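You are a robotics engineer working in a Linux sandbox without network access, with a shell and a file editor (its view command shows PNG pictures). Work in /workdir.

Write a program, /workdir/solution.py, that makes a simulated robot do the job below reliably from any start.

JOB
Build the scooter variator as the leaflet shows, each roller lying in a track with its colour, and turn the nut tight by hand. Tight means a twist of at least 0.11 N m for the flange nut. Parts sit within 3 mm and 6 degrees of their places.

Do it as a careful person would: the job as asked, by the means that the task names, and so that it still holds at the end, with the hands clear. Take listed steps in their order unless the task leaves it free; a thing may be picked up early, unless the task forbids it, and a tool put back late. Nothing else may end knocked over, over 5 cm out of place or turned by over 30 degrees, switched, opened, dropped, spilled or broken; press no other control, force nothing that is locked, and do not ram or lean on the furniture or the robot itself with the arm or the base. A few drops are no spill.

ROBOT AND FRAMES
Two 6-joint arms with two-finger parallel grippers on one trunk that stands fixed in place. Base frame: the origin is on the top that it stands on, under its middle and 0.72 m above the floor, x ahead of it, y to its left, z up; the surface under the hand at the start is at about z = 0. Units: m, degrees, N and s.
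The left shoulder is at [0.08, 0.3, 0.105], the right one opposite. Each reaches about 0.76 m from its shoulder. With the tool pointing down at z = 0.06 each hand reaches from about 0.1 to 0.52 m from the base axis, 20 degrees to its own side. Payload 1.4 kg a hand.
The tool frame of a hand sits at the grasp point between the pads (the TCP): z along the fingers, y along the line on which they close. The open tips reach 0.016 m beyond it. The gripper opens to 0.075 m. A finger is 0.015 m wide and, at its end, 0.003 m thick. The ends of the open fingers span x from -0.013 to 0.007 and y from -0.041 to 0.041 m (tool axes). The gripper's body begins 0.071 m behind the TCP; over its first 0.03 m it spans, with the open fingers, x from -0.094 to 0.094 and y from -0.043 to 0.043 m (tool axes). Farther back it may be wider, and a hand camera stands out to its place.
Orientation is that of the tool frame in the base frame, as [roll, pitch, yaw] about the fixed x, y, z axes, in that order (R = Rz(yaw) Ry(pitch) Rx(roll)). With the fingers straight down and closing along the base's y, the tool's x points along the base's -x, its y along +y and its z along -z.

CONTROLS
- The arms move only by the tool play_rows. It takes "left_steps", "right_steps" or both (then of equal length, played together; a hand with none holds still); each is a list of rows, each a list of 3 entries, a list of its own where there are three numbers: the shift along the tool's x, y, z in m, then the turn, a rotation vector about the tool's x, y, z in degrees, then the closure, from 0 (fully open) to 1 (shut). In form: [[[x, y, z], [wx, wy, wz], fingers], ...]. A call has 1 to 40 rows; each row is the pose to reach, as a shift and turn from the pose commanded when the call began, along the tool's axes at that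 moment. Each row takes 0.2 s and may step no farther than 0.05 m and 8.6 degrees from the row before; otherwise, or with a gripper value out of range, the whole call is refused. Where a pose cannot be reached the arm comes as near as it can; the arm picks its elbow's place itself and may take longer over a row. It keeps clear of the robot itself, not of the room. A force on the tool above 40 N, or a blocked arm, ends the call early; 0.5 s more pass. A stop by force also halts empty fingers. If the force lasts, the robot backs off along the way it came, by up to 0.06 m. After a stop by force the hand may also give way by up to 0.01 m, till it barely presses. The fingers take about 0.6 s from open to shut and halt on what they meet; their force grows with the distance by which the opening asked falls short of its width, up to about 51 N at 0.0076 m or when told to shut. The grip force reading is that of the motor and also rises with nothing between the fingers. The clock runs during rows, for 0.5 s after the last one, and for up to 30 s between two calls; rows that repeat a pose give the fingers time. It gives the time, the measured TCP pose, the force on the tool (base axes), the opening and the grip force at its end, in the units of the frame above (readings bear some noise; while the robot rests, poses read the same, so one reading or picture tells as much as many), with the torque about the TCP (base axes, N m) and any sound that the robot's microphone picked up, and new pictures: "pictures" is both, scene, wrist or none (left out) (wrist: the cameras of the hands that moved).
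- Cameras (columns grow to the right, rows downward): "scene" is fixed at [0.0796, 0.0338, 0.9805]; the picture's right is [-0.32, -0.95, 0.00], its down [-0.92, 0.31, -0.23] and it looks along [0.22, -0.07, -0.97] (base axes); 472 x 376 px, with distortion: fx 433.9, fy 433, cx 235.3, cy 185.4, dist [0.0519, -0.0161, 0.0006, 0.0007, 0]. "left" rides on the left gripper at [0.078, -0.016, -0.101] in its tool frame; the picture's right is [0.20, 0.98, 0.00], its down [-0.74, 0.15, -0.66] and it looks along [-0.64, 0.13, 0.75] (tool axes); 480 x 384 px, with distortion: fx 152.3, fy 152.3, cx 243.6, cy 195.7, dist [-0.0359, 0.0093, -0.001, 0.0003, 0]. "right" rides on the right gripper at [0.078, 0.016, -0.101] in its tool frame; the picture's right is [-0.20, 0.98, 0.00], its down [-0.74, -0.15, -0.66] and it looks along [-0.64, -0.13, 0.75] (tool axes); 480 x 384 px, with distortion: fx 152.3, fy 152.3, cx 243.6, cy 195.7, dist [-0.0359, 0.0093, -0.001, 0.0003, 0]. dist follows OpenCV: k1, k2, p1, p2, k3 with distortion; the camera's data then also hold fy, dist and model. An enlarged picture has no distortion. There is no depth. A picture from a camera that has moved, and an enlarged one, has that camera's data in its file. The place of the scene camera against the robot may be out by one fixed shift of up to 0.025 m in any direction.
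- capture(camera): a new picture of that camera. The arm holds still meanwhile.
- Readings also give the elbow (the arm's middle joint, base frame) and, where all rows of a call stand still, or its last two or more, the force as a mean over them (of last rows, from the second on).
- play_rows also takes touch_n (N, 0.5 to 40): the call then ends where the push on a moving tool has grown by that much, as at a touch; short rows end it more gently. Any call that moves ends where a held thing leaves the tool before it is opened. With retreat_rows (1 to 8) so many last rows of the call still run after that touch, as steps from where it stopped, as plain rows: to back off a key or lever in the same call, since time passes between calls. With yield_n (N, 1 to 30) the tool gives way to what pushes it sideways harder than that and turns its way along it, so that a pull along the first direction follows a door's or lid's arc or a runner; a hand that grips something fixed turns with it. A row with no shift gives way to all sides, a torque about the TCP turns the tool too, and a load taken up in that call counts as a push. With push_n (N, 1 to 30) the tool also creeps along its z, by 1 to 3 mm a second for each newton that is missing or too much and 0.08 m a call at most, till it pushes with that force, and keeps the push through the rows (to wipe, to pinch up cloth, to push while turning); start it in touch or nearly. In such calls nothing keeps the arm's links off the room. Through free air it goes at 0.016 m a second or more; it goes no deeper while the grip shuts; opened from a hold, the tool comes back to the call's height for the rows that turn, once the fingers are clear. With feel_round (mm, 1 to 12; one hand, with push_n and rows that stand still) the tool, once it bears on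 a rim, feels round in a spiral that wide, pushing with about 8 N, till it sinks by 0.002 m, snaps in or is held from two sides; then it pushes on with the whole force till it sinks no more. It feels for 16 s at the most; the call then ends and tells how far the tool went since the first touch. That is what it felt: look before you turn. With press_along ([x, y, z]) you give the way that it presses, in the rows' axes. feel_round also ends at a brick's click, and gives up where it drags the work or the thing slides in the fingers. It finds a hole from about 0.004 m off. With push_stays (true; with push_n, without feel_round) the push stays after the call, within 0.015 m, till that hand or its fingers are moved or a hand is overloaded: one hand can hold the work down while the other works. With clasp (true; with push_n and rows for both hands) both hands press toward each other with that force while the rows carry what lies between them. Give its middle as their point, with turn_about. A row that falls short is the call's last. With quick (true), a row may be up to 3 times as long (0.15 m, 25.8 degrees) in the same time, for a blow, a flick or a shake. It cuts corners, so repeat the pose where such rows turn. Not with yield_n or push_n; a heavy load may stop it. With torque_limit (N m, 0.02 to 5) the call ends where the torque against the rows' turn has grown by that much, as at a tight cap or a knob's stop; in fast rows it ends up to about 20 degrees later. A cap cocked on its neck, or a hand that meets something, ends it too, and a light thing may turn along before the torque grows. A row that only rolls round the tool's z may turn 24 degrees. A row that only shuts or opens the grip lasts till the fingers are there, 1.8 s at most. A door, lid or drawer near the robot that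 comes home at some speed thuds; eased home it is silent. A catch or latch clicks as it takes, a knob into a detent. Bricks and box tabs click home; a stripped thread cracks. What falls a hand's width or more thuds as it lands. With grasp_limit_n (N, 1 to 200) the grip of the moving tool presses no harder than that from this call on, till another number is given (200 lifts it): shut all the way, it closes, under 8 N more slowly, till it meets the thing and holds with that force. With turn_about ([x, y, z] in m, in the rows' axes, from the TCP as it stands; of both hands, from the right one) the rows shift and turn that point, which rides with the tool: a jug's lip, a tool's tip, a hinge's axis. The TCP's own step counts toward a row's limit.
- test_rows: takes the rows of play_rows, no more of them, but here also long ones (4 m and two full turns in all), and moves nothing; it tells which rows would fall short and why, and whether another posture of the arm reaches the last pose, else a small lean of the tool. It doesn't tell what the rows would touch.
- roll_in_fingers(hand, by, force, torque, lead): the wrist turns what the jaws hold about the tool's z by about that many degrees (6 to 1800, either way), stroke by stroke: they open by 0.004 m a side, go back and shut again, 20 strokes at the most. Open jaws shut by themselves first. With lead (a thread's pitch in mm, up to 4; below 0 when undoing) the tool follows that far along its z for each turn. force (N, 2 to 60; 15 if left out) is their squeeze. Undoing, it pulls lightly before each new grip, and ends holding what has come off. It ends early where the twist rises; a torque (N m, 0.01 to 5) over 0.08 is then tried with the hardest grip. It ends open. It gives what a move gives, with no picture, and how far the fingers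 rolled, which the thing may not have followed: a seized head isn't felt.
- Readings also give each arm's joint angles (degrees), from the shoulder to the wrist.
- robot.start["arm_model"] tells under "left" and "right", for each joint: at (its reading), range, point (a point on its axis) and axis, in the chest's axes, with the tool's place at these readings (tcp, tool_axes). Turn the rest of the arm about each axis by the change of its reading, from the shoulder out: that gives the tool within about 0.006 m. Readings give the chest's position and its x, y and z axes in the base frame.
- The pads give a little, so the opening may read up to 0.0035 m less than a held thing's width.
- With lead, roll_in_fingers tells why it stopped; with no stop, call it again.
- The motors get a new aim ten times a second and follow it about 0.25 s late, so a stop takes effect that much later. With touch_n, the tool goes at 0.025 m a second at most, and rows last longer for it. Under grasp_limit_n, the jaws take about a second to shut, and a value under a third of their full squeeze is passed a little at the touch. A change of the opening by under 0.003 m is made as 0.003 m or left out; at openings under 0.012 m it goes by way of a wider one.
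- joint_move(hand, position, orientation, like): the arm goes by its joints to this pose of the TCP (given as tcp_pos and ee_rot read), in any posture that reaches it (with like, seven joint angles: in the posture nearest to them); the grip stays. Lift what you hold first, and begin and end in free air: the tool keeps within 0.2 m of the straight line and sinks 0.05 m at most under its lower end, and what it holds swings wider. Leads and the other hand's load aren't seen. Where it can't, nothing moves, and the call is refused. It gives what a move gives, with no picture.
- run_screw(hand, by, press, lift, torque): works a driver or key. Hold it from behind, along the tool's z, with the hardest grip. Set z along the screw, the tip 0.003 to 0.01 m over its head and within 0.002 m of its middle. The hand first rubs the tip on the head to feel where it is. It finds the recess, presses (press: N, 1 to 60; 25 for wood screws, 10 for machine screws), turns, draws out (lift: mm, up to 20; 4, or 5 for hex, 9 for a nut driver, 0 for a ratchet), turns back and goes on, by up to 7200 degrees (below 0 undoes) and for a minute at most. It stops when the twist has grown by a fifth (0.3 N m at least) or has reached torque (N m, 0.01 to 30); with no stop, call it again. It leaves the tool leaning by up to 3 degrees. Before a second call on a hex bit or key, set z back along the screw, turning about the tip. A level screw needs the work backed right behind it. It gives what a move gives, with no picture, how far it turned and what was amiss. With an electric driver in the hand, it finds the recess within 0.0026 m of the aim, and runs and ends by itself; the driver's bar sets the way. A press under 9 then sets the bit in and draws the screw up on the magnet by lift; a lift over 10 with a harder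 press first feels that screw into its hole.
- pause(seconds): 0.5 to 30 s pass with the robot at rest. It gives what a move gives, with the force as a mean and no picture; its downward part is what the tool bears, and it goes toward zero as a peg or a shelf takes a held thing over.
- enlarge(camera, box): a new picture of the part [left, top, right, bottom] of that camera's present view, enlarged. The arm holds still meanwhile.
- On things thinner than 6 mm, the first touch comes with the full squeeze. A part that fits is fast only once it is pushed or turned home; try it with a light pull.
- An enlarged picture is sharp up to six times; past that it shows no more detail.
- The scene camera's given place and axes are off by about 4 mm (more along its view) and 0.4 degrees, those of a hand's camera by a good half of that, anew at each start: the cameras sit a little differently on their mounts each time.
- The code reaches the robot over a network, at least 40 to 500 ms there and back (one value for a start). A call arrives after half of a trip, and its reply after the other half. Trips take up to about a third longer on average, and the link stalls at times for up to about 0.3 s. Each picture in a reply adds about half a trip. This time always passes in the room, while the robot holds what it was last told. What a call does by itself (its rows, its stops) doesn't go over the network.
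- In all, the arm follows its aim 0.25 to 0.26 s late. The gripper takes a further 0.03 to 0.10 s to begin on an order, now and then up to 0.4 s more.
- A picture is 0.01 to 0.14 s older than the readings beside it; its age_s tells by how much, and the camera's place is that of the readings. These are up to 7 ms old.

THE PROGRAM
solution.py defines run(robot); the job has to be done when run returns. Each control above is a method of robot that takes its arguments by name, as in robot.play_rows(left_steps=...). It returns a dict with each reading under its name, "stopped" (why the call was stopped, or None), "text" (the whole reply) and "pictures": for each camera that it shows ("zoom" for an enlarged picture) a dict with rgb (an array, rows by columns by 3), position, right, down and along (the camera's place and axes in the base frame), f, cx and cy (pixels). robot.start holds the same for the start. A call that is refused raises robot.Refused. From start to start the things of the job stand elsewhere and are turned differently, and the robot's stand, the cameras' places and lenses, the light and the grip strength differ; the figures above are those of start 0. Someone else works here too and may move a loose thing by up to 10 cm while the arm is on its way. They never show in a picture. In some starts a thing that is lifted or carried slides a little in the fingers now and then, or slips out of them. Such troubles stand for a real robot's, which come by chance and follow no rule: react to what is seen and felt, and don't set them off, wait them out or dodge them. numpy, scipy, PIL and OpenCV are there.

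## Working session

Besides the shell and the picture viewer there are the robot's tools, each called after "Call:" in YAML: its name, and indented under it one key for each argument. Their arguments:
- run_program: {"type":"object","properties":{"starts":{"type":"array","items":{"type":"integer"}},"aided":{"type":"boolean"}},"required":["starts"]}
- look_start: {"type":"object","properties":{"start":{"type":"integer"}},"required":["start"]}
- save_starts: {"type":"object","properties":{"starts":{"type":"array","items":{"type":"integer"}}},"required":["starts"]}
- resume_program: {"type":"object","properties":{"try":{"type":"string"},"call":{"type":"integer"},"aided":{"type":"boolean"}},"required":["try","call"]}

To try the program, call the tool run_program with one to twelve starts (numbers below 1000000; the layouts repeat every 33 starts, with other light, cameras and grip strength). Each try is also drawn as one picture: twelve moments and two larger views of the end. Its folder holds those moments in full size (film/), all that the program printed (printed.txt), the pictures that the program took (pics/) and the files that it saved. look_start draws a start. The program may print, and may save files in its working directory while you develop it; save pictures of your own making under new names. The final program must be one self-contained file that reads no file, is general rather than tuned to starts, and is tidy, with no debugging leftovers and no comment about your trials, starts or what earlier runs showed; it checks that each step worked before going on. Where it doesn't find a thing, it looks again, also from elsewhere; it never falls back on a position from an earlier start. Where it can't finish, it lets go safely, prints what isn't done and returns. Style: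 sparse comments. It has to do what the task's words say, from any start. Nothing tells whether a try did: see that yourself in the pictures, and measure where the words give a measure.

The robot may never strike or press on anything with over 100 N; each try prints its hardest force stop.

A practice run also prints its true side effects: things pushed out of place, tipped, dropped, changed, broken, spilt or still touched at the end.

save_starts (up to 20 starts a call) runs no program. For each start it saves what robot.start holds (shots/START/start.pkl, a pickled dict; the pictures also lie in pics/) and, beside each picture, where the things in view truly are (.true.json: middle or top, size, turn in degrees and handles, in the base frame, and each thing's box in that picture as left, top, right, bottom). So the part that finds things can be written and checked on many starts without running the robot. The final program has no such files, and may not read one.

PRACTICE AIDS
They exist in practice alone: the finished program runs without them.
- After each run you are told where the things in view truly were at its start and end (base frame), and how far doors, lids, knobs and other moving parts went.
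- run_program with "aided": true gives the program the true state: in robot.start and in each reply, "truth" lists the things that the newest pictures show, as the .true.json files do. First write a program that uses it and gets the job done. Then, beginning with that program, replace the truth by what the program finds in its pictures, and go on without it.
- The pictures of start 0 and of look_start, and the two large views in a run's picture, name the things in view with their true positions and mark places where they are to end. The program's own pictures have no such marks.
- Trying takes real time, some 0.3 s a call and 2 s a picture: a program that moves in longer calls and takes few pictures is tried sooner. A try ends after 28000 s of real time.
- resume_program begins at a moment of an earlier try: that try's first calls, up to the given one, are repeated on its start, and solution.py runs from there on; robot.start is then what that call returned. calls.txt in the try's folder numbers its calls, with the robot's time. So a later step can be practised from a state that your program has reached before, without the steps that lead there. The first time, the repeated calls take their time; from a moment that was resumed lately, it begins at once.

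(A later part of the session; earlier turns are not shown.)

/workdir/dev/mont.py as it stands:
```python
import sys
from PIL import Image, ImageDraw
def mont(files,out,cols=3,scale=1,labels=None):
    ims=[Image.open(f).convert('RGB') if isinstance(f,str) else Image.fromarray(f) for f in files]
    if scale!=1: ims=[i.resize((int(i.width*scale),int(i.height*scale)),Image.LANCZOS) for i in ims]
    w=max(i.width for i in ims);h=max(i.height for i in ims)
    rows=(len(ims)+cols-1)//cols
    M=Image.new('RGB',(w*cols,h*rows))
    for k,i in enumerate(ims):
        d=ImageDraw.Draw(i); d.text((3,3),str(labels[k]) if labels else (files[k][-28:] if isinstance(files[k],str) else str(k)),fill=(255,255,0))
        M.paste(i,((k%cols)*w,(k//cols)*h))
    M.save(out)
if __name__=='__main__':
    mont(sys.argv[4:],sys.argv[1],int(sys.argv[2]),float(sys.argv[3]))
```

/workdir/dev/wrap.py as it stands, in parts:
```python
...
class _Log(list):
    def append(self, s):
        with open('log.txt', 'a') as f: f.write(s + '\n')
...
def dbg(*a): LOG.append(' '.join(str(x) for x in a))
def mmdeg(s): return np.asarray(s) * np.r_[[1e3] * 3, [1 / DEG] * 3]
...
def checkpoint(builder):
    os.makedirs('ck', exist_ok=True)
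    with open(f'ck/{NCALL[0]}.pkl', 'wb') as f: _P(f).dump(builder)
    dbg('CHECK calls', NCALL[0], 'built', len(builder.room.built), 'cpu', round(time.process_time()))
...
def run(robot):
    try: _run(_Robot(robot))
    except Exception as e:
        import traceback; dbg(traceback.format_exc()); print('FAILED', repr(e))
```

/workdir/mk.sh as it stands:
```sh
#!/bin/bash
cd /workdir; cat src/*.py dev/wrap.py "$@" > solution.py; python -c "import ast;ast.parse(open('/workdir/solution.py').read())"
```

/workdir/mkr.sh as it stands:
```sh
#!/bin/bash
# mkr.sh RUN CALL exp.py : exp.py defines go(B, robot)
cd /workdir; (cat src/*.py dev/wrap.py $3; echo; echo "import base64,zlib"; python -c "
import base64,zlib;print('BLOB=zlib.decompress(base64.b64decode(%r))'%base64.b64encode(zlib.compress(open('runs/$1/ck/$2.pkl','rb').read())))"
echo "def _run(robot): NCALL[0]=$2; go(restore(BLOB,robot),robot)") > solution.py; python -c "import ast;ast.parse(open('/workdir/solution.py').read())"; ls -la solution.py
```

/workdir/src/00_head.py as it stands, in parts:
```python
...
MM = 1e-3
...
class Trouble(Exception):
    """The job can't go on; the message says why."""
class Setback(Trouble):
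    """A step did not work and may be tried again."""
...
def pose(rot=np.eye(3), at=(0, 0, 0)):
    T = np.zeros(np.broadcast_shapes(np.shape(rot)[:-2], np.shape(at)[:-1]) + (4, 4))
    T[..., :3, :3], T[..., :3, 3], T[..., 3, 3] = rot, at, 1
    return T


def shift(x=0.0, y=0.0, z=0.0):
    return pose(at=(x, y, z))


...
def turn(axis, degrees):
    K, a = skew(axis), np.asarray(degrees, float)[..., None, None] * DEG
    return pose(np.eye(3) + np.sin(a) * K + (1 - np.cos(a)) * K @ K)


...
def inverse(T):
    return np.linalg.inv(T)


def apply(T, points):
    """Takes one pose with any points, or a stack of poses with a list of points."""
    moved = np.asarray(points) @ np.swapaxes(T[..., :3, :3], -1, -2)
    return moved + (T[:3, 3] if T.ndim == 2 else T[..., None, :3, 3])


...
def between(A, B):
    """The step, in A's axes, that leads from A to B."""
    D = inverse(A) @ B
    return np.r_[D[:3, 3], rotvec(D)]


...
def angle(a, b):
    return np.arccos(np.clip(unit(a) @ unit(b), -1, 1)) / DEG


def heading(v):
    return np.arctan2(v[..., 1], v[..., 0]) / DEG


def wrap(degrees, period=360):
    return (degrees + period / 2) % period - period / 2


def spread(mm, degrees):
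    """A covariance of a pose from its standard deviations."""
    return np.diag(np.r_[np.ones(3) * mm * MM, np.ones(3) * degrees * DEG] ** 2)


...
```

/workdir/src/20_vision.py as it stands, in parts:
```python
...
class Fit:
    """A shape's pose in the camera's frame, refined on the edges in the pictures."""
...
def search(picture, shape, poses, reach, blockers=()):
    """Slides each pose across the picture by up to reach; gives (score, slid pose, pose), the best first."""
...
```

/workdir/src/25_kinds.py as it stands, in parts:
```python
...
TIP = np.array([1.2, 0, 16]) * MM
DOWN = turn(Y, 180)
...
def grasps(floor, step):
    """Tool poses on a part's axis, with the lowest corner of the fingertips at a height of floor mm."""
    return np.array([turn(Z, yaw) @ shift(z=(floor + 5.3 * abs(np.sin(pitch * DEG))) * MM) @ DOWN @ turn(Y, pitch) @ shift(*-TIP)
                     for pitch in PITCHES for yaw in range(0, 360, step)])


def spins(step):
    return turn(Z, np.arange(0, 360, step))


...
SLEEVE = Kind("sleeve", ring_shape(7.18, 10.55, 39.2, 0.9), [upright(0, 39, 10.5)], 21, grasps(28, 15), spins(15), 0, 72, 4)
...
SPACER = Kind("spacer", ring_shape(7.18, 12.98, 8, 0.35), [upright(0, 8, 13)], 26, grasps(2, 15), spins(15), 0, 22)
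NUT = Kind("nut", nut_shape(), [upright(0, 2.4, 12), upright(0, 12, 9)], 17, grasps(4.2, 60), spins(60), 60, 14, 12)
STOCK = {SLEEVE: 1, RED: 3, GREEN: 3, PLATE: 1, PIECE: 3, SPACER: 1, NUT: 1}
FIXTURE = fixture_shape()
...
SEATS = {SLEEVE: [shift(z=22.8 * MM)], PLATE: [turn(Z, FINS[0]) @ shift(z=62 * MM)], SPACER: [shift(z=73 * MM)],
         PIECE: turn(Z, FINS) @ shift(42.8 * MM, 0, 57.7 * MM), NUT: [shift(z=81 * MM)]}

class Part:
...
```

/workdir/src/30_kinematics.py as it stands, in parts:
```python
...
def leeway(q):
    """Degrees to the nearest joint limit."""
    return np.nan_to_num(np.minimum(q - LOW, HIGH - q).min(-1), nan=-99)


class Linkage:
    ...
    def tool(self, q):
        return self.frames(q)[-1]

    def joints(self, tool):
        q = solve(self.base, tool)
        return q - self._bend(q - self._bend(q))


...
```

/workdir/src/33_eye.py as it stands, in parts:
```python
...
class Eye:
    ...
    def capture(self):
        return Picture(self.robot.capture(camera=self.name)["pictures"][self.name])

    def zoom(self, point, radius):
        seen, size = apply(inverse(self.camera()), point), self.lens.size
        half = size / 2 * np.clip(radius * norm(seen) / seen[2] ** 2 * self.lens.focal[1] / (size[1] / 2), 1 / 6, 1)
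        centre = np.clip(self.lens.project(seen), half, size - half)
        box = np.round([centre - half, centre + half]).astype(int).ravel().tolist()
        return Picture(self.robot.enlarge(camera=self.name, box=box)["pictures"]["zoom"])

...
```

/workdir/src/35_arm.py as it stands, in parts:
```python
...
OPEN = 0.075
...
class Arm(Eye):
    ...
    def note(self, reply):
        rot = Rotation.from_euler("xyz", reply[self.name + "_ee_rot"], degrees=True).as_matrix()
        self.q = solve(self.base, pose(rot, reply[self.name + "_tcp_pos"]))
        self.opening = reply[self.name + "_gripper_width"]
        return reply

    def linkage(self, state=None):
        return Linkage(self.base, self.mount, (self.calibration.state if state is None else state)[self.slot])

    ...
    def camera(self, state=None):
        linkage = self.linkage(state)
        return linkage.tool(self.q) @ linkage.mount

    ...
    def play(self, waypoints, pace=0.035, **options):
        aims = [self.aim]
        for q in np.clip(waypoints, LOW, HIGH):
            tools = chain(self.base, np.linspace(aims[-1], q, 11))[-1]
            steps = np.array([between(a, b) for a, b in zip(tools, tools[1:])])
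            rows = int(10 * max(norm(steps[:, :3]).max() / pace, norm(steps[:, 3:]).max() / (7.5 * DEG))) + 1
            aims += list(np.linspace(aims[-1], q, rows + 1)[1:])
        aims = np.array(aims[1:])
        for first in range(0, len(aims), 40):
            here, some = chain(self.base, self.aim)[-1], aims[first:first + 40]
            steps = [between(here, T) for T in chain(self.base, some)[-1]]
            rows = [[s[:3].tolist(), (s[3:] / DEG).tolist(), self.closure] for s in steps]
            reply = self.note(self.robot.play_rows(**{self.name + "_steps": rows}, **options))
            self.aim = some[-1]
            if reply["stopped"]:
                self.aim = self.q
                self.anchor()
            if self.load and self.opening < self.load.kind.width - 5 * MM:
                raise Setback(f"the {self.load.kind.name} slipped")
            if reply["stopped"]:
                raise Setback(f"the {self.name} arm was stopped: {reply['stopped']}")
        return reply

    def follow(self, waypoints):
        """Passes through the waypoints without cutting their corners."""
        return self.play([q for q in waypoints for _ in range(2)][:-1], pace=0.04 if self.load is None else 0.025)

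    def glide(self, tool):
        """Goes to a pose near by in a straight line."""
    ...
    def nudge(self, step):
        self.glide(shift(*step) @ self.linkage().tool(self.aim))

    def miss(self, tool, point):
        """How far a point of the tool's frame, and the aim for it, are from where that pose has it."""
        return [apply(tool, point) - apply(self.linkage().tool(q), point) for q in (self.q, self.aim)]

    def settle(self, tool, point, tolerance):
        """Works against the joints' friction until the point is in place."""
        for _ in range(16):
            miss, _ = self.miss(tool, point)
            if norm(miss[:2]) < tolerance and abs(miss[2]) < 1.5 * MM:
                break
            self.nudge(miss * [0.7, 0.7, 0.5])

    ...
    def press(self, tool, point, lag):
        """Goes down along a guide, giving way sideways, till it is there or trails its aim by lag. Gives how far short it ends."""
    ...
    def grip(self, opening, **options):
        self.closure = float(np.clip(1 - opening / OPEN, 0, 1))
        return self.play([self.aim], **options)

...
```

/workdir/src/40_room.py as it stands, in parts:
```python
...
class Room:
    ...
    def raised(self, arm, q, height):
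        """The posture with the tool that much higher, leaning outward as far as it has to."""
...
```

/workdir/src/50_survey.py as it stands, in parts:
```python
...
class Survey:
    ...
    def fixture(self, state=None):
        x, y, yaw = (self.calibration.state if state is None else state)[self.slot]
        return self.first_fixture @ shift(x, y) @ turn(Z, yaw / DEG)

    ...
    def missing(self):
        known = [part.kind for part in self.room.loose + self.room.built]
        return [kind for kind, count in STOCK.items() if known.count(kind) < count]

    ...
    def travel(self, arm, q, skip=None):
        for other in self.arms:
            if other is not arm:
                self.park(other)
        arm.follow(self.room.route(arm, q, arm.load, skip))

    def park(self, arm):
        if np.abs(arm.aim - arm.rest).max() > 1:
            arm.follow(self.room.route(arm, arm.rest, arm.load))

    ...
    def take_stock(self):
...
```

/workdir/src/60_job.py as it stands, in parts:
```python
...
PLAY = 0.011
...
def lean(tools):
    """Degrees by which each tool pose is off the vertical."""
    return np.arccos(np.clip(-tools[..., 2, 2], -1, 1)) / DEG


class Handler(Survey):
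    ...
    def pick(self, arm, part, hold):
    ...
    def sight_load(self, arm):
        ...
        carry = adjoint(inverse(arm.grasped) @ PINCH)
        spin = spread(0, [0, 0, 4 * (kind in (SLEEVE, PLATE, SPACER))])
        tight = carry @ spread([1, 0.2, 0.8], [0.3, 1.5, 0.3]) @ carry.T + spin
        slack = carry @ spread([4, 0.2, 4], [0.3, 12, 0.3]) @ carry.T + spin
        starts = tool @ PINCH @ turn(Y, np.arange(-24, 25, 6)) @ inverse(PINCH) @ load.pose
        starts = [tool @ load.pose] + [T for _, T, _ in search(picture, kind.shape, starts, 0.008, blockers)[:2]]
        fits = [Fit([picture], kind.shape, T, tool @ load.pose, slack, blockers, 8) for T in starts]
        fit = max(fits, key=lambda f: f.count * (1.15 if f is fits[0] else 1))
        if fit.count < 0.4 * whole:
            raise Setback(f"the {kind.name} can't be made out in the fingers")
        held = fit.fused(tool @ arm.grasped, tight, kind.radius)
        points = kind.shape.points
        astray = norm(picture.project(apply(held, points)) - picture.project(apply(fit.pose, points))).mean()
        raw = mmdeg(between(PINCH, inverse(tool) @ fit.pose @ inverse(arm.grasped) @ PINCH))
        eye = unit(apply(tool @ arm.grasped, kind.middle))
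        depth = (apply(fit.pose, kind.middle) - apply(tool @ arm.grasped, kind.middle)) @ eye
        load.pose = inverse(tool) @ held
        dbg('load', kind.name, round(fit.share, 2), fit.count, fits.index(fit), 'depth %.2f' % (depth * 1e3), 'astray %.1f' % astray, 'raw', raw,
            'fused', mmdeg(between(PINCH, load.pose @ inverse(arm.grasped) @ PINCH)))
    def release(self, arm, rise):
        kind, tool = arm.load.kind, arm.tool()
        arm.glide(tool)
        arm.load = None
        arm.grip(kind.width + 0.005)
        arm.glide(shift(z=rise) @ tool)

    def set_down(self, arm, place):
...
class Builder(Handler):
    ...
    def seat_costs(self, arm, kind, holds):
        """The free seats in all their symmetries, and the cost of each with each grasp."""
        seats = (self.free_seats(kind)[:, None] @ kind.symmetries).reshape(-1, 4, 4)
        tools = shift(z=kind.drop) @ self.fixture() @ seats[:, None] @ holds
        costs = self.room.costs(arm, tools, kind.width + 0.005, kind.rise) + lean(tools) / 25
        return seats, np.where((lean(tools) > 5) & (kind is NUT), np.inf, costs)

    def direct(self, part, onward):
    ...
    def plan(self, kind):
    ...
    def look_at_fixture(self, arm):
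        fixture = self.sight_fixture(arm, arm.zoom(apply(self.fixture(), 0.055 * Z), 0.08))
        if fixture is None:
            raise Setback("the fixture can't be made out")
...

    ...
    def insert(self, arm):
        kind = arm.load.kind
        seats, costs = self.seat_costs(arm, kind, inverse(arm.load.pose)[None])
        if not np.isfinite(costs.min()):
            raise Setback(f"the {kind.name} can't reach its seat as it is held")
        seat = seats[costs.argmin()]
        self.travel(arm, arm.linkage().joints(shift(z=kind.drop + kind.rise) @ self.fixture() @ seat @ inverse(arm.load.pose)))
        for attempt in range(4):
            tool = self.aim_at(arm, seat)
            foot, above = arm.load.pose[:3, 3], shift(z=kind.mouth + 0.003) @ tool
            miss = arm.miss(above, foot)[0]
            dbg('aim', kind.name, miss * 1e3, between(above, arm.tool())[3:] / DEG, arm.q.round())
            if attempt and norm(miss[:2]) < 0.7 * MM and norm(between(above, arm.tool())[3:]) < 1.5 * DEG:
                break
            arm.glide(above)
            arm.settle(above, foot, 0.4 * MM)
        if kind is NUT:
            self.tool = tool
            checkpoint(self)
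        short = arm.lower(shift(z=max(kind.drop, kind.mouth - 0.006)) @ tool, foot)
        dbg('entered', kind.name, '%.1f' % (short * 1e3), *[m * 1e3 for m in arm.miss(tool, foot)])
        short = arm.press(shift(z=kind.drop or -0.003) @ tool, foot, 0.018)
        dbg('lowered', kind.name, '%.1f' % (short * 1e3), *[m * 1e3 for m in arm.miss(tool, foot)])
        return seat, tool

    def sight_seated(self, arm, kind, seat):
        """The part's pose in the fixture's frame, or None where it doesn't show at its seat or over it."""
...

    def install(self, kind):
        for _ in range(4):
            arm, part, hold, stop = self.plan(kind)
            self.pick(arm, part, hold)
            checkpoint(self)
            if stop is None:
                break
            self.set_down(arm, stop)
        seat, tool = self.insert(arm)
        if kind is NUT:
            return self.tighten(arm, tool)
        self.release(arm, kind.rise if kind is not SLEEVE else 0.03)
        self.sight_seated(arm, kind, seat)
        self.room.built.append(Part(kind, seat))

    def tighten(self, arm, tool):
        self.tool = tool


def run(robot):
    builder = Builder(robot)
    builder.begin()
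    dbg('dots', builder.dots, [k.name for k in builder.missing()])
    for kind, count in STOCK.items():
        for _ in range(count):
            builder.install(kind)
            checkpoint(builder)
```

View /workdir/view/z.png

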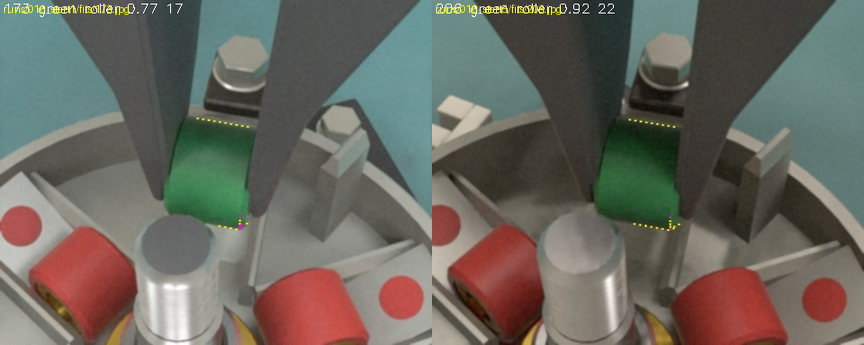

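```bash
cd /workdir && cat > exp/n1.py <<'EOF'
def go(B, robot):
    arm = next(a for a in B.arms if a.load); tool = B.tool; foot = arm.load.pose[:3, 3]
    dbg('q', arm.q, 'short', arm.press(shift(z=.006) @ tool, foot, 0.010) * 1e3, arm.miss(tool, foot))
    held = arm.load.pose
    for k in range(6):
        r = arm.note(robot.roll_in_fingers(hand=arm.name, by=360 if k < 2 else 1080, lead=1.25, torque=0.3, force=25))
        dbg(r['text']); arm.load = None; arm.aim = arm.q; arm.closure = 1 - arm.opening / OPEN
        seen = inverse(arm.camera()) @ B.look_at_fixture(arm)
        blockers = arm.blockers() + [(FIXTURE, seen, 0.3 * MM)]
        pic = arm.zoom(apply(B.fixture(), .095 * Z), .025)
        starts = (seen @ pose(at=np.arange(79, 97, 1.5)[:, None] * MM * Z)[:, None] @ NUT.turns).reshape(-1, 4, 4)
        fit = max([Fit([pic], NUT.shape, T, T, spread([.3, .3, 2], [2, 2, 8]), blockers) for _, _, T in search(pic, NUT.shape, starts, .001, blockers)[:3]], key=lambda f: f.share)
        dbg('NUT', fit.share, mmdeg(between(seen, fit.pose)), 'tool', mmdeg(between(seen, inverse(arm.camera()) @ arm.tool() @ held)), arm.q)
EOF
./mkr.sh 016_start0 720 exp/n1.py; tail -3 runs/016_start0/calls.txt
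```

```text
-rw-r--r-- 1 agent agent 110537 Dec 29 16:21 solution.py
718 698.4 s play_rows
719 699.2 s play_rows
720 699.9 s play_rows
```

Call:
resume_program:
  try: "016_start0"
  call: 720

```text
start 0: the program ran to its end; ended at 803 s after 26 calls; force stops 0; side effects: va spacer is still touched; picture: runs/017_start0/film.png
truly, at the start (base frame, m): long steel sleeve middle [0.471, -0.087, 0.019], turned -13.0 degrees; red roller middle [0.264, 0.239, 0.019], turned -172.0 degrees; red roller middle [0.271, 0.184, 0.019], turned -172.0 degrees; red roller middle [0.279, 0.13, 0.019], turned -172.0 degrees; green roller middle [0.375, 0.282, 0.019], turned -161.0 degrees; green roller middle [0.392, 0.23, 0.019], turned -161.0 degrees; green roller middle [0.41, 0.178, 0.019], turned -161.0 degrees; notched ramp plate middle [0.375, -0.215, 0.006], turned -62.0 degrees; white slide piece middle [0.147, -0.196, 0.009], turned 174.0 degrees; white slide piece middle [0.282, -0.248, 0.009], turned -9.0 degrees; white slide piece middle [0.364, -0.331, 0.009], turned 41.0 degrees; short black spacer middle [0.108, -0.102, 0.004], turned -96.0 degrees; flange nut middle [0.168, -0.154, 0.006], turned -143.0 degrees; grooved roller strip middle [0.392, 0.23, 0.006], turned -71.0 degrees; grooved roller strip middle [0.271, 0.184, 0.006], turned -82.0 degrees; belt spray can middle [0.675, 0.5, 0.095], turned -65.0 degrees
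truly, at the end (base frame, m): green roller middle [0.274, -0.012, 0.053], turned -150.0 degrees; green roller middle [0.295, 0.024, 0.053], turned 90.0 degrees; green roller middle [0.315, -0.012, 0.053], turned -30.0 degrees; notched ramp plate middle [0.295, 0.0, 0.068], turned 149.0 degrees; white slide piece middle [0.253, 0.0, 0.067], turned 180.0 degrees; white slide piece middle [0.316, -0.036, 0.067], turned -60.0 degrees; short black spacer middle [0.295, 0.0, 0.078], turned -87.0 degrees; flange nut middle [0.295, 0.0, 0.095], turned -118.0 degrees; grooved roller strip middle [0.271, 0.184, 0.006], turned -82.0 degrees; grooved roller strip middle [0.392, 0.23, 0.006], turned -71.0 degrees; leaflet middle [0.624, 0.0, 0.133], turned -90.0 degrees
```

```bash
cd /workdir && grep -v '^fit' runs/017_start0/log.txt | grep -v '^CALL' | sed 's/  */ /g' | cut -c1-330 | grep -vE '^(left|right|chest|clock)' | head -40;  grep -E '^left_(torque|wrist)' runs/017_start0/log.txt | tr '\n' ' '; python dev/mont.py view/z.png 3 0.8 $(ls runs/017_start0/fits/* | sed -n '2p;6p;10p;14p;18p;22p')
```

```text
q [ -43.72 22.33 -9.77 79.32 1.93 -104.36] short 0.7057321761337193 [array([-0. , -0. , -0.01]), array([-0., -0., 0.])]
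fingers rolled: 213.0
strokes: 5
stopped: the arm has no room for the strokes
NUT 0.8923076923076924 [-0.08 -0.09 87.7 0.1 -0.19 31.53] tool [-8.48 -0.68 80.14 0.32 -0.04 4.15] [-57.78 18.71 -2.28 75.07 1.36 117.55]
fingers rolled: 0.0
strokes: 0
stopped: the grip shut on nothing
NUT 0.900990099009901 [-0.04 -0.09 87.57 -0.19 -0.26 31.73] tool [-18.79 -0.76 70.8 1.01 1.22 3.16] [-58.51 18.84 -0.47 74.43 2.14 117.59]
fingers rolled: 0.0
strokes: 0
stopped: the jaws are shut, and hold nothing
NUT 0.905940594059406 [-0.06 -0.1 87.52 -0.25 -0.31 31.79] tool [-18.78 -0.78 70.83 1. 1.22 3.15] [-58.51 18.84 -0.47 74.43 2.14 117.59]
fingers rolled: 0.0
strokes: 0
stopped: the jaws are shut, and hold nothing
NUT 0.8910891089108911 [-0.04 -0.1 87.57 -0.28 -0.32 31.7 ] tool [-18.76 -0.81 70.88 1. 1.22 3.16] [-58.52 18.86 -0.51 74.46 2.14 117.58]
fingers rolled: 0.0
strokes: 0
stopped: the jaws are shut, and hold nothing
NUT 0.905940594059406 [-0.04 -0.09 87.56 -0.22 -0.34 31.71] tool [-18.75 -0.83 70.9 1. 1.22 3.15] [-58.52 18.86 -0.51 74.46 2.14 117.58]
fingers rolled: 0.0
strokes: 0
stopped: the jaws are shut, and hold nothing
NUT 0.9158415841584159 [-0.04 -0.08 87.59 -0.16 -0.28 31.68] tool [-18.74 -0.85 70.91 1. 1.23 3.15] [-58.52 18.86 -0.51 74.46 2.14 117.58]
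left_wrist_force: [1.2, -0.6, 0.6] left_torque: [-0.05, 0.04, 0.02] left_wrist_force: [-1.0, 0.7, -0.9] left_torque: [-0.03, -0.04, -0.01] left_wrist_force: [-0.6, 2.4, 0.1] left_torque: [0.0, -0.01, 0.0] left_wrist_force: [-0.8, 1.3, -0.6] left_torque: [-0.03, -0.02, -0.04] left_wrist_force: [-0.6, 1.1, 0.3] left_torque: [-0.02, -0.03, 0.02] left_wrist_force: [-0.6, -0.1, -0.3] left_torque: [-0.02, -0.02, 0.05] 
```

View /workdir/view/z.png

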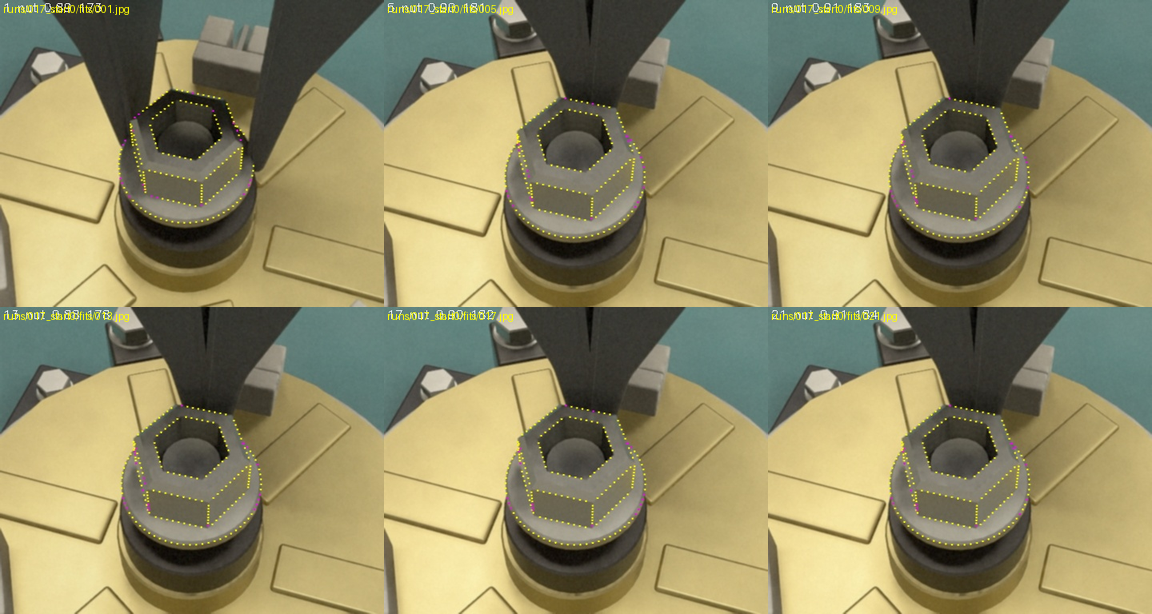

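```bash
cd /workdir && cat > exp/n2.py <<'EOF'
def sight_nut(B, arm):
    fixture = B.look_at_fixture(arm); seen = inverse(arm.camera()) @ fixture
    blockers = arm.blockers() + [(FIXTURE, seen, 0.3 * MM)]
    pic = arm.zoom(apply(B.fixture(), .092 * Z), .025)
    starts = (seen @ pose(at=np.arange(79, 97, 1.5)[:, None] * MM * Z)[:, None] @ NUT.turns).reshape(-1, 4, 4)
    fit = max([Fit([pic], NUT.shape, T, T, spread([.3, .3, 2], [2, 2, 8]), blockers) for _, _, T in search(pic, NUT.shape, starts, .001, blockers)[:3]], key=lambda f: f.share)
    T = inverse(seen) @ fit.pose
    dbg('NUT', round(fit.share, 2), T[:3, 3] * 1e3, 'yaw %.1f' % wrap(heading(T[:3, 0]), 60), 'tilt %.1f' % angle(T[:3, 2], Z), 'tip', apply(inverse(fixture) @ arm.tool(), TIP) * 1e3)
    return fixture @ shift(z=T[2, 3]) @ turn(Z, heading(T[:3, 0]))
def go(B, robot):
    arm = next(a for a in B.arms if a.load); tool = B.tool; foot = arm.load.pose[:3, 3]
    dbg('short', arm.press(shift(z=0) @ tool, foot, 0.014) * 1e3)
    arm.glide(arm.tool()); arm.load = None; arm.grip(.03)
    hold = shift(z=5 * MM) @ DOWN @ shift(*-TIP); over = 0
    for k in range(26):
        nut = sight_nut(B, arm)
        yaws = np.arange(0, 360, 60)[:, None] - np.arange(0, 121, 15)
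        tools = nut @ turn(Z, yaws) @ hold
        q = arm.linkage().joints(tools)
        ok = np.where(np.abs(np.diff(q[..., 5], axis=1)).max(1) < 40, leeway(q).min(1), -99); i = (ok.clip(None, 6) - .02 * np.abs(q[:, 0, 5] + 60)).argmax()
        now = heading((inverse(nut) @ arm.tool() @ inverse(hold))[:3, 0]); here = arm.q[5]
        n = int(abs(q[i, 0, 5] - here) / 15) + 1
        arm.play(arm.linkage().joints(nut @ turn(Z, yaws[i, 0] + np.linspace(q[i, 0, 5] - here, 0, n + 1)[1:]) @ hold))
        arm.settle(tools[i, 0], TIP, .8 * MM)
        arm.grip(0.006); w = arm.opening
        try:
            r = arm.play(arm.linkage().joints(shift(z=-.003) @ tools[i, 1:]), torque_limit=.3)
            r = arm.play([arm.aim] * 2)
            dbg(k, 'room', ok.round(), 'w', w, arm.opening, 'torque', r[arm.name + '_torque'], 'lag', arm.aim - arm.q, 'q', arm.q.round())
        except Setback as e:
            dbg(e, arm.q, arm.opening)
            T = arm.tool(); c = pose(at=nut[:3, 3])
            for a in range(1, 14):
                r = arm.play([arm.linkage().joints(c @ turn(Z, -a * (1 if a < 7 else 2) + (6 if a >= 7 else 0)) @ inverse(c) @ T)] * 2)
                dbg(a, r[arm.name + '_torque'], r[arm.name + '_wrist_force'], 'lag', arm.aim - arm.q, arm.q[5], arm.opening, r[arm.name + '_finger_force'])
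            over += 1
        arm.glide(shift(z=.001) @ arm.tool()); arm.grip(.03)
        if over: break
    sight_nut(B, arm); arm.nudge(.02 * Z)
EOF
./mkr.sh 016_start0 720 exp/n2.py
```

```text
-rw-r--r-- 1 agent agent 112115 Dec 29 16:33 solution.py
```

Call:
resume_program:
  try: "016_start0"
  call: 720

```text
start 0: the program ran to its end; ended at 1000 s after 191 calls; force stops 0; side effects: none; picture: runs/018_start0/film.png
truly, at the start (base frame, m): long steel sleeve middle [0.471, -0.087, 0.019], turned -13.0 degrees; red roller middle [0.264, 0.239, 0.019], turned -172.0 degrees; red roller middle [0.271, 0.184, 0.019], turned -172.0 degrees; red roller middle [0.279, 0.13, 0.019], turned -172.0 degrees; green roller middle [0.375, 0.282, 0.019], turned -161.0 degrees; green roller middle [0.392, 0.23, 0.019], turned -161.0 degrees; green roller middle [0.41, 0.178, 0.019], turned -161.0 degrees; notched ramp plate middle [0.375, -0.215, 0.006], turned -62.0 degrees; white slide piece middle [0.147, -0.196, 0.009], turned 174.0 degrees; white slide piece middle [0.282, -0.248, 0.009], turned -9.0 degrees; white slide piece middle [0.364, -0.331, 0.009], turned 41.0 degrees; short black spacer middle [0.108, -0.102, 0.004], turned -96.0 degrees; flange nut middle [0.168, -0.154, 0.006], turned -143.0 degrees; grooved roller strip middle [0.392, 0.23, 0.006], turned -71.0 degrees; grooved roller strip middle [0.271, 0.184, 0.006], turned -82.0 degrees; belt spray can middle [0.675, 0.5, 0.095], turned -65.0 degrees
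truly, at the end (base frame, m): notched ramp plate middle [0.295, 0.0, 0.068], turned 149.0 degrees; white slide piece middle [0.253, 0.0, 0.067], turned 179.0 degrees; white slide piece middle [0.316, -0.037, 0.067], turned -60.0 degrees; white slide piece middle [0.316, 0.036, 0.067], turned 60.0 degrees; short black spacer middle [0.295, 0.0, 0.078], turned -83.0 degrees; flange nut middle [0.295, 0.0, 0.088], turned 80.0 degrees; grooved roller strip middle [0.271, 0.184, 0.006], turned -82.0 degrees; grooved roller strip middle [0.392, 0.23, 0.006], turned -71.0 degrees; leaflet middle [0.624, 0.0, 0.133], turned -90.0 degrees
```

```bash
cd /workdir && grep -v '^fit' runs/018_start0/log.txt | sed 's/  */ /g' | cut -c1-260
```

```text
short 6.319897259922796
NUT 0.88 [-0.02 0.06 88.4 ] yaw -0.0 tilt 0.2 tip [-0.07 1.11 92.41]
0 room [ 2. 2. -52. -99. -99. -5.] w 0.016 0.016 torque [0.06, 0.05, 0.05] lag [-0.07 0.16 0.76 -0.45 -0.81 0.23] q [-56. 29. -20. 81. 2. 63.]
NUT 0.88 [-0.08 -0.11 87.75] yaw 0.4 tilt 0.6 tip [-0.62 -2.33 96.02]
1 room [ 2. 2. -52. -99. -99. -5.] w 0.0163 0.016 torque [-0.19, 0.07, 0.02] lag [-0.07 -0.08 0.48 -0.38 -0.35 0.48] q [-56. 30. -20. 81. 2. 62.]
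NUT 0.87 [-0.1 -0.16 87.24] yaw 1.4 tilt 0.7 tip [-0.14 0.1 91.06]
2 room [ 2. 2. -53. -99. -99. -4.] w 0.016 0.016 torque [-0.11, 0.1, 0.06] lag [-0.07 0.01 0.42 -0.35 -0.28 0.48] q [-56. 30. -20. 81. 2. 61.]
NUT 0.86 [-0.06 -0.11 86.95] yaw 2.4 tilt 0.6 tip [ 0.04 0.66 90.8 ]
3 room [ 2. 2. -55. -99. -99. -3.] w 0.0163 0.0163 torque [-0.02, -0.05, 0.07] lag [-0.13 -0.52 1.2 -1.08 -0.28 0.7 ] q [-56. 31. -21. 82. 2. 60.]
NUT 0.85 [-0.04 -0.16 86.52] yaw 3.9 tilt 0.7 tip [ 0.28 0.56 92.05]
4 room [ 2. 2. -56. -99. -99. -1.] w 0.016 0.016 torque [0.0, 0.09, 0.06] lag [-0.24 0.26 0.61 -0.48 -0.32 0.34] q [-56. 30. -20. 81. 2. 59.]
NUT 0.85 [-0.09 -0.13 86.21] yaw 4.6 tilt 0.8 tip [ 0.18 0.22 92.9 ]
5 room [ 2. 2. -57. -99. -99. -0.] w 0.016 0.016 torque [-0.19, 0.05, 0.02] lag [-0.16 0.38 0.21 -0.19 -0.23 0.34] q [-56. 30. -20. 81. 2. 58.]
NUT 0.87 [-0.09 -0.05 85.79] yaw 5.4 tilt 0.7 tip [ 0.05 0.72 92.51]
6 room [ 2. 2. -58. -99. -99. 0.] w 0.016 0.016 torque [-0.07, -0.06, 0.02] lag [-0.16 -0.37 1.12 -1.07 -0.15 0.61] q [-56. 31. -21. 82. 2. 57.]
NUT 0.85 [-0.08 -0.16 85.24] yaw 6.7 tilt 0.8 tip [ 0.18 1.33 90.63]
7 room [ 2. 2. -59. -99. -99. 2.] w 0.016 0.016 torque [0.0, 0.06, 0.04] lag [-0.14 0.31 0.54 -0.38 -0.42 0.34] q [-56. 31. -21. 81. 2. 56.]
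NUT 0.87 [-0.09 -0.15 84.87] yaw 7.4 tilt 0.7 tip [-0.21 -0.04 91.61]
8 room [ 3. 3. -60. -99. -99. 2.] w 0.016 0.016 torque [0.18, 0.01, 0.05] lag [-0.22 -0.24 0.69 -0.65 -0.28 0.32] q [-56. 31. -21. 82. 2. 56.]
NUT 0.88 [-0.1 -0.25 84.3 ] yaw 8.3 tilt 0.8 tip [-0.31 0.81 88.29]
9 room [ 3. 3. -61. -99. -99. 3.] w 0.0163 0.0163 torque [-0.11, 0.04, 0.03] lag [-0.06 0. 0.42 -0.35 -0.35 0.31] q [-56. 31. -21. 81. 2. 55.]
NUT 0.87 [-0.09 -0.22 84.06] yaw 9.2 tilt 0.7 tip [-0.09 0.2 88.96]
10 room [ 3. 3. -62. -99. -99. 3.] w 0.016 0.016 torque [0.0, 0.07, 0.02] lag [-0.06 0.32 0.43 -0.2 -0.46 0.42] q [-56. 31. -21. 81. 2. 54.]
NUT 0.88 [-0.11 -0.13 83.64] yaw 9.9 tilt 0.7 tip [-0.31 -0.22 89.83]
11 room [ 3. 3. -99. -99. -61. 3.] w 0.016 0.016 torque [-0.03, -0.07, 0.05] lag [-0.1 -0.34 0.88 -0.82 -0.14 0.56] q [-56. 32. -22. 82. 2. 53.]
NUT 0.88 [-0.11 -0.11 83.28] yaw 11.1 tilt 0.7 tip [-0.13 0.23 88.16]
12 room [ 3. 2. -99. -99. -60. 3.] w 0.016 0.016 torque [-0.02, 0.03, 0.07] lag [-0.16 0.28 0.49 -0.37 -0.45 0.26] q [-55. 31. -21. 81. 2. 52.]
NUT 0.87 [-0.12 -0.06 82.9 ] yaw 11.7 tilt 0.7 tip [-0.35 -0.43 89.2 ]
13 room [ 3. 1. -99. -99. -59. 3.] w 0.016 0.016 torque [-0.01, 0.06, 0.05] lag [-0.17 0.47 0.31 -0.31 -0.41 0.28] q [-55. 31. -21. 81. 2. 52.]
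NUT 0.87 [-0.13 -0.04 82.53] yaw 12.4 tilt 0.6 tip [-0.13 0.69 89.45]
14 room [ 3. 0. -99. -99. -58. 3.] w 0.016 0.016 torque [0.0, 0.07, 0.09] lag [-0.17 0.15 0.74 -0.67 -0.26 0.41] q [-55. 32. -22. 82. 2. 51.]
NUT 0.88 [-0.15 -0.07 82.05] yaw 13.1 tilt 0.8 tip [-0.13 0.5 88.95]
15 room [ 3. -0. -99. -99. -57. 3.] w 0.016 0.016 torque [-0.03, -0.01, 0.05] lag [-0.1 0.12 0.78 -0.46 -0.62 0.39] q [-55. 32. -22. 81. 2. 50.]
NUT 0.87 [-0.16 -0.09 81.54] yaw 13.7 tilt 0.8 tip [-0.51 -1.09 89.02]
16 room [ 3. -1. -99. -99. -57. 3.] w 0.016 0.016 torque [0.08, 0.15, 0.01] lag [-0.17 -0.11 0.65 -0.69 -0.21 0.09] q [-55. 32. -22. 82. 2. 50.]
NUT 0.87 [-0.16 -0.03 81.17] yaw 14.3 tilt 0.9 tip [ 0.02 1.04 85.87]
17 room [ 3. -1. -99. -99. -56. 3.] w 0.016 0.016 torque [0.02, 0.01, 0.08] lag [-0.1 -0.05 0.57 -0.55 -0.16 0.68] q [-55. 32. -22. 81. 2. 49.]
NUT 0.88 [-0.15 -0.03 80.77] yaw 15.5 tilt 0.9 tip [ 0.03 0.74 86.08]
CALL 892 play_rows stopped in row 3 (left hand): the torque grew by the amount asked; the commanded pose is now the measured one | clock: 983.2 left_tcp_pos: [0.296, 0.004, 0.1051] left_ee_rot: [-179.6, -3.1, -178.2] left_wrist_force: [1.7, -1.3, 0.7] left_tor
the left arm was stopped: stopped in row 3 (left hand): the torque grew by the amount asked; the commanded pose is now the measured one [-45.35 32.55 -22.21 81.54 2.62 -47.12] 0.016
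1 [-0.02, -0.02, 0.11] [-2.3, 2.1, 0.2] lag [ 0.02 0.11 -0.16 0.05 0.14 0.82] -47.007647974786124 0.016 50.1
2 [-0.05, -0.01, 0.14] [-1.7, 0.9, 0.6] lag [-0.05 0.19 -0.31 0.06 0.07 1.65] -46.91433499533028 0.016 49.9
3 [0.16, 0.03, 0.26] [-1.2, 1.2, -0.9] lag [-0.12 0.22 -0.35 0.06 -0.06 1.98] -46.32035412937484 0.016 49.9
4 [0.11, -0.02, 0.26] [-2.7, 1.6, -0.3] lag [-0.11 0.03 -0.08 -0.24 0.02 2.48] -45.902068397893345 0.016 50.4
5 [0.3, -0.15, 0.35] [-1.3, -1.9, 0.1] lag [-0.22 0.27 -0.48 0.11 -0.17 2.68] -45.17999124628328 0.0163 49.9
6 [0.14, -0.07, 0.4] [1.2, -2.1, 0.8] lag [-0.24 0.12 -0.25 -0.08 -0.21 2.65] -44.22939200445156 0.0163 50.0
7 [0.1, -0.06, 0.44] [-1.6, 0.2, -0.3] lag [-0.28 0.37 -0.63 0.16 -0.18 3.32] -43.06196934003682 0.0163 50.4
8 [0.12, 0.03, 0.44] [0.3, -1.7, 1.9] lag [-0.36 0.01 -0.12 -0.29 -0.32 3.34] -41.242666786512125 0.0163 50.5
9 [-0.09, 0.1, 0.5] [-1.5, 1.7, 0.8] lag [-0.39 -0.41 0.49 -0.83 -0.37 3.39] -39.47073673925335 0.0163 50.9
10 [0.23, -0.07, 0.52] [-0.1, -2.1, -0.1] lag [-0.43 0.05 -0.18 -0.25 -0.37 3.87] -38.118520059913976 0.0163 51.4
11 [0.18, -0.18, 0.61] [2.9, -4.3, 2.2] lag [-0.47 -0.27 0.34 -0.63 -0.49 3.73] -36.157986128601344 0.0163 50.9
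12 [0.15, -0.06, 0.6] [-0.8, 0.9, -0.7] lag [-0.47 -0.22 0.2 -0.57 -0.31 4.33] -34.937642579901166 0.0165 51.3
13 [0.14, 0.01, 0.62] [-0.9, -0.6, 0.8] lag [-0.53 -0.17 0.12 -0.49 -0.41 4.47] -33.26577432761011 0.0165 51.0
NUT 0.84 [ 0.32 0.11 80.15] yaw -9.7 tilt 1.0 tip [-0.81 -0.24 85.7 ]
```

```bash
cd /workdir && python - <<'EOF'
s=open('/workdir/src/25_kinds.py').read()
s=s.replace("shift(42.8 * MM, 0, 57.7 * MM), NUT: [shift(z=81 * MM)]","shift(42.1 * MM, 0, 57.7 * MM), NUT: [shift(z=87.5 * MM)]")
s=s.replace("spins(60), 60, 14, 12)","spins(60), 60, 7.6)")
open('/workdir/src/25_kinds.py','w').write(s)

s=open('/workdir/src/35_arm.py').read()
s=s.replace('''            if reply["stopped"]:
                raise Setback(f"the {self.name} arm was stopped: {reply['stopped']}")
''','''            if reply["stopped"] and "torque_limit" not in options:
                raise Setback(f"the {self.name} arm was {reply['stopped']}")
''')
s=s.replace('''        self.opening = reply[self.name + "_gripper_width"]
''','''        self.opening, self.twist = reply[self.name + "_gripper_width"], reply[self.name + "_torque"][2]
''')
s=s.replace('''            if self.load and self.opening < self.load.kind.width - 5 * MM:
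                raise Setback(f"the {self.load.kind.name} slipped")
''','''            if self.load and self.opening < self.load.kind.width - 5 * MM:
                kind, self.load = self.load.kind, None
                raise Setback(f"the {kind.name} slipped")
''')
open('/workdir/src/35_arm.py','w').write(s)

s=open('/workdir/src/60_job.py').read()
s=s.replace('''        if fit.count < 0.4 * whole:
            raise Setback(f"the {kind.name} can't be made out in the fingers")
''','''        if fit.share < 0.45:
            raise Setback(f"the {kind.name} can't be made out in the fingers")
''')
s=s.replace('''        costs = self.room.costs(arm, tools, kind.width + 0.005, kind.rise) + lean(tools) / 25
        return seats, np.where((lean(tools) > 5) & (kind is NUT), np.inf, costs)
''','''        return seats, self.room.costs(arm, tools, kind.width + 0.005, kind.rise) + lean(tools) / 25
''')
s=s.replace('''        if kind is NUT:
            self.tool = tool
            checkpoint(self)
''','')
a=s.index("    def install(self, kind):")
s=s[:a]+'''    def install(self, kind):
        for _ in range(5):
            try:
                arm, part, hold, stop = self.plan(kind)
                self.pick(arm, part, hold)
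            except Setback as setback:
                dbg('SETBACK', setback)
                if 'slipped' in str(setback): raise
                arm.grip(kind.width + PLAY)
                arm.follow([self.room.raised(arm, arm.q, 0.03)])
                self.take_stock()
                continue
            checkpoint(self)
            if stop is None:
                break
            self.set_down(arm, stop)
        seat, tool = self.insert(arm)
        self.release(arm, kind.rise if kind is not SLEEVE else 0.03)
        if kind is not NUT:
            self.sight_seated(arm, kind, seat)
            self.room.built.append(Part(kind, seat))
        return arm

    def sight_nut(self, arm):
        """The fixture's pose as the camera shows it, and the nut's height and turn in it."""
        fixture = self.look_at_fixture(arm)
        seen = inverse(arm.camera()) @ fixture
        blockers = arm.blockers() + [(FIXTURE, seen, 0.3 * MM)]
        picture = arm.zoom(apply(fixture, 0.092 * Z), 0.025)
        starts = (seen @ pose(at=np.arange(79, 97, 1.5)[:, None] * MM * Z)[:, None] @ NUT.turns).reshape(-1, 4, 4)
        fits = [Fit([picture], NUT.shape, T, T, spread([0.3, 0.3, 2], [2, 2, 8]), blockers)
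                for _, _, T in search(picture, NUT.shape, starts, 0.001, blockers)[:3]]
        fit = max(fits, key=lambda f: f.share, default=None)
        if fit is None or fit.share < 0.55:
            raise Setback("the nut can't be made out on the shaft")
        T = inverse(seen) @ fit.pose
        dbg('NUT', round(fit.share, 2), T[:3, 3] * 1e3, 'yaw %.1f' % wrap(heading(T[:3, 0]), 60), 'tilt %.1f' % angle(T[:3, 2], Z))
        return fixture, T[2, 3], heading(T[:3, 0])

    def choose_stroke(self, height, yaw):
        """The arm, its grasp with the nut at yaw 0, and the yaws at which a stroke begins and ends."""
        options = []
        for sweep in 120, 60:
            yaws = yaw + np.arange(0, 360, 60)[:, None] - np.arange(-5, sweep + 6, (sweep + 10) / 4)
            tools = self.fixture() @ shift(z=height) @ turn(Z, yaws)[:, :, None] @ NUT.grasps[::6]
            for arm in self.arms:
                costs = (self.room.costs(arm, tools, 0.03, 0.015) + lean(tools) / 12).max(1) + 120 / sweep
                i, j = np.unravel_index(costs.argmin(), costs.shape)
                options.append((costs.min(), arm, shift(z=0.8 * MM) @ NUT.grasps[::6][j], yaw + 60 * i, yaw + 60 * i - sweep))
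        best = min(options, key=lambda option: option[0])
        dbg('stroke', [round(o[0], 1) for o in options], best[1].name, lean(best[2]), best[3:])
        if not np.isfinite(best[0]):
            raise Trouble("no arm has room to turn the nut")
        return best[1:]

    def tighten(self, arm):
        fixture, height, yaw = self.sight_nut(arm)
        arm, hold, begin, end = self.choose_stroke(height, yaw)

        def postures(yaws, lift=0.0):
            return arm.linkage().joints(fixture @ shift(z=height + lift) @ turn(Z, yaws) @ hold)

        arm.grip(0.03)
        self.travel(arm, postures(begin, 0.015))
        at, snug = begin, False
        for _ in range(60):
            fixture, height, yaw = self.sight_nut(arm)
            yaw = begin + wrap(yaw - begin, 60)
            if leeway(postures(yaw)) < 0:
                yaw -= 60
            if snug and height < NUT_HOME:
                return arm.glide(shift(z=0.015) @ arm.tool())
            arm.play(postures(np.linspace(at, yaw, 9)[1:], 1 * MM))
            arm.settle(arm.linkage().tool(postures(yaw)), TIP, 0.8 * MM)
            arm.grip(0.006)
            start = arm.q
            reply = arm.play(postures(np.linspace(yaw, end, 31)[1:], -3 * MM), torque_limit=0.25)
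            at = end if not reply["stopped"] else yaw - (arm.q[5] - start[5])
            at = yaw + wrap(heading((inverse(fixture) @ arm.tool() @ inverse(hold))[:3, 0]) - yaw + 60) - 60
            dbg('stroke', arm.opening, arm.twist, at, end)
            if reply["stopped"]:
                for extra in np.arange(2, 25, 1.5):
                    arm.play([postures(at - extra)] * 2)
                    dbg('twist', extra, arm.twist, arm.q[5], arm.aim[5] - arm.q[5])
                    snug = arm.twist > 0.35
                    if snug:
                        break
            arm.glide(shift(z=1 * MM) @ arm.tool())
            arm.grip(0.03)
        raise Trouble("the nut doesn't get tight")


NUT_HOME = 82 * MM


def run(robot):
    builder = Builder(robot)
    builder.begin()
    dbg('dots', builder.dots, [k.name for k in builder.missing()])
    for kind, count in STOCK.items():
        for _ in range(count):
            arm = builder.install(kind)
            checkpoint(builder)
    builder.tighten(arm)
    for arm in builder.arms:
        builder.park(arm)
    dbg('DONE')
'''
open('/workdir/src/60_job.py','w').write(s)
s=open('/workdir/dev/wrap.py').read()
s=s.replace("print('FAILED', repr(e))","print('FAILED', repr(e)); robot.pause(seconds=3); robot.capture(camera='scene')")
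open('/workdir/dev/wrap.py','w').write(s)
EOF
./mk.sh
```

```text
(no output)
```

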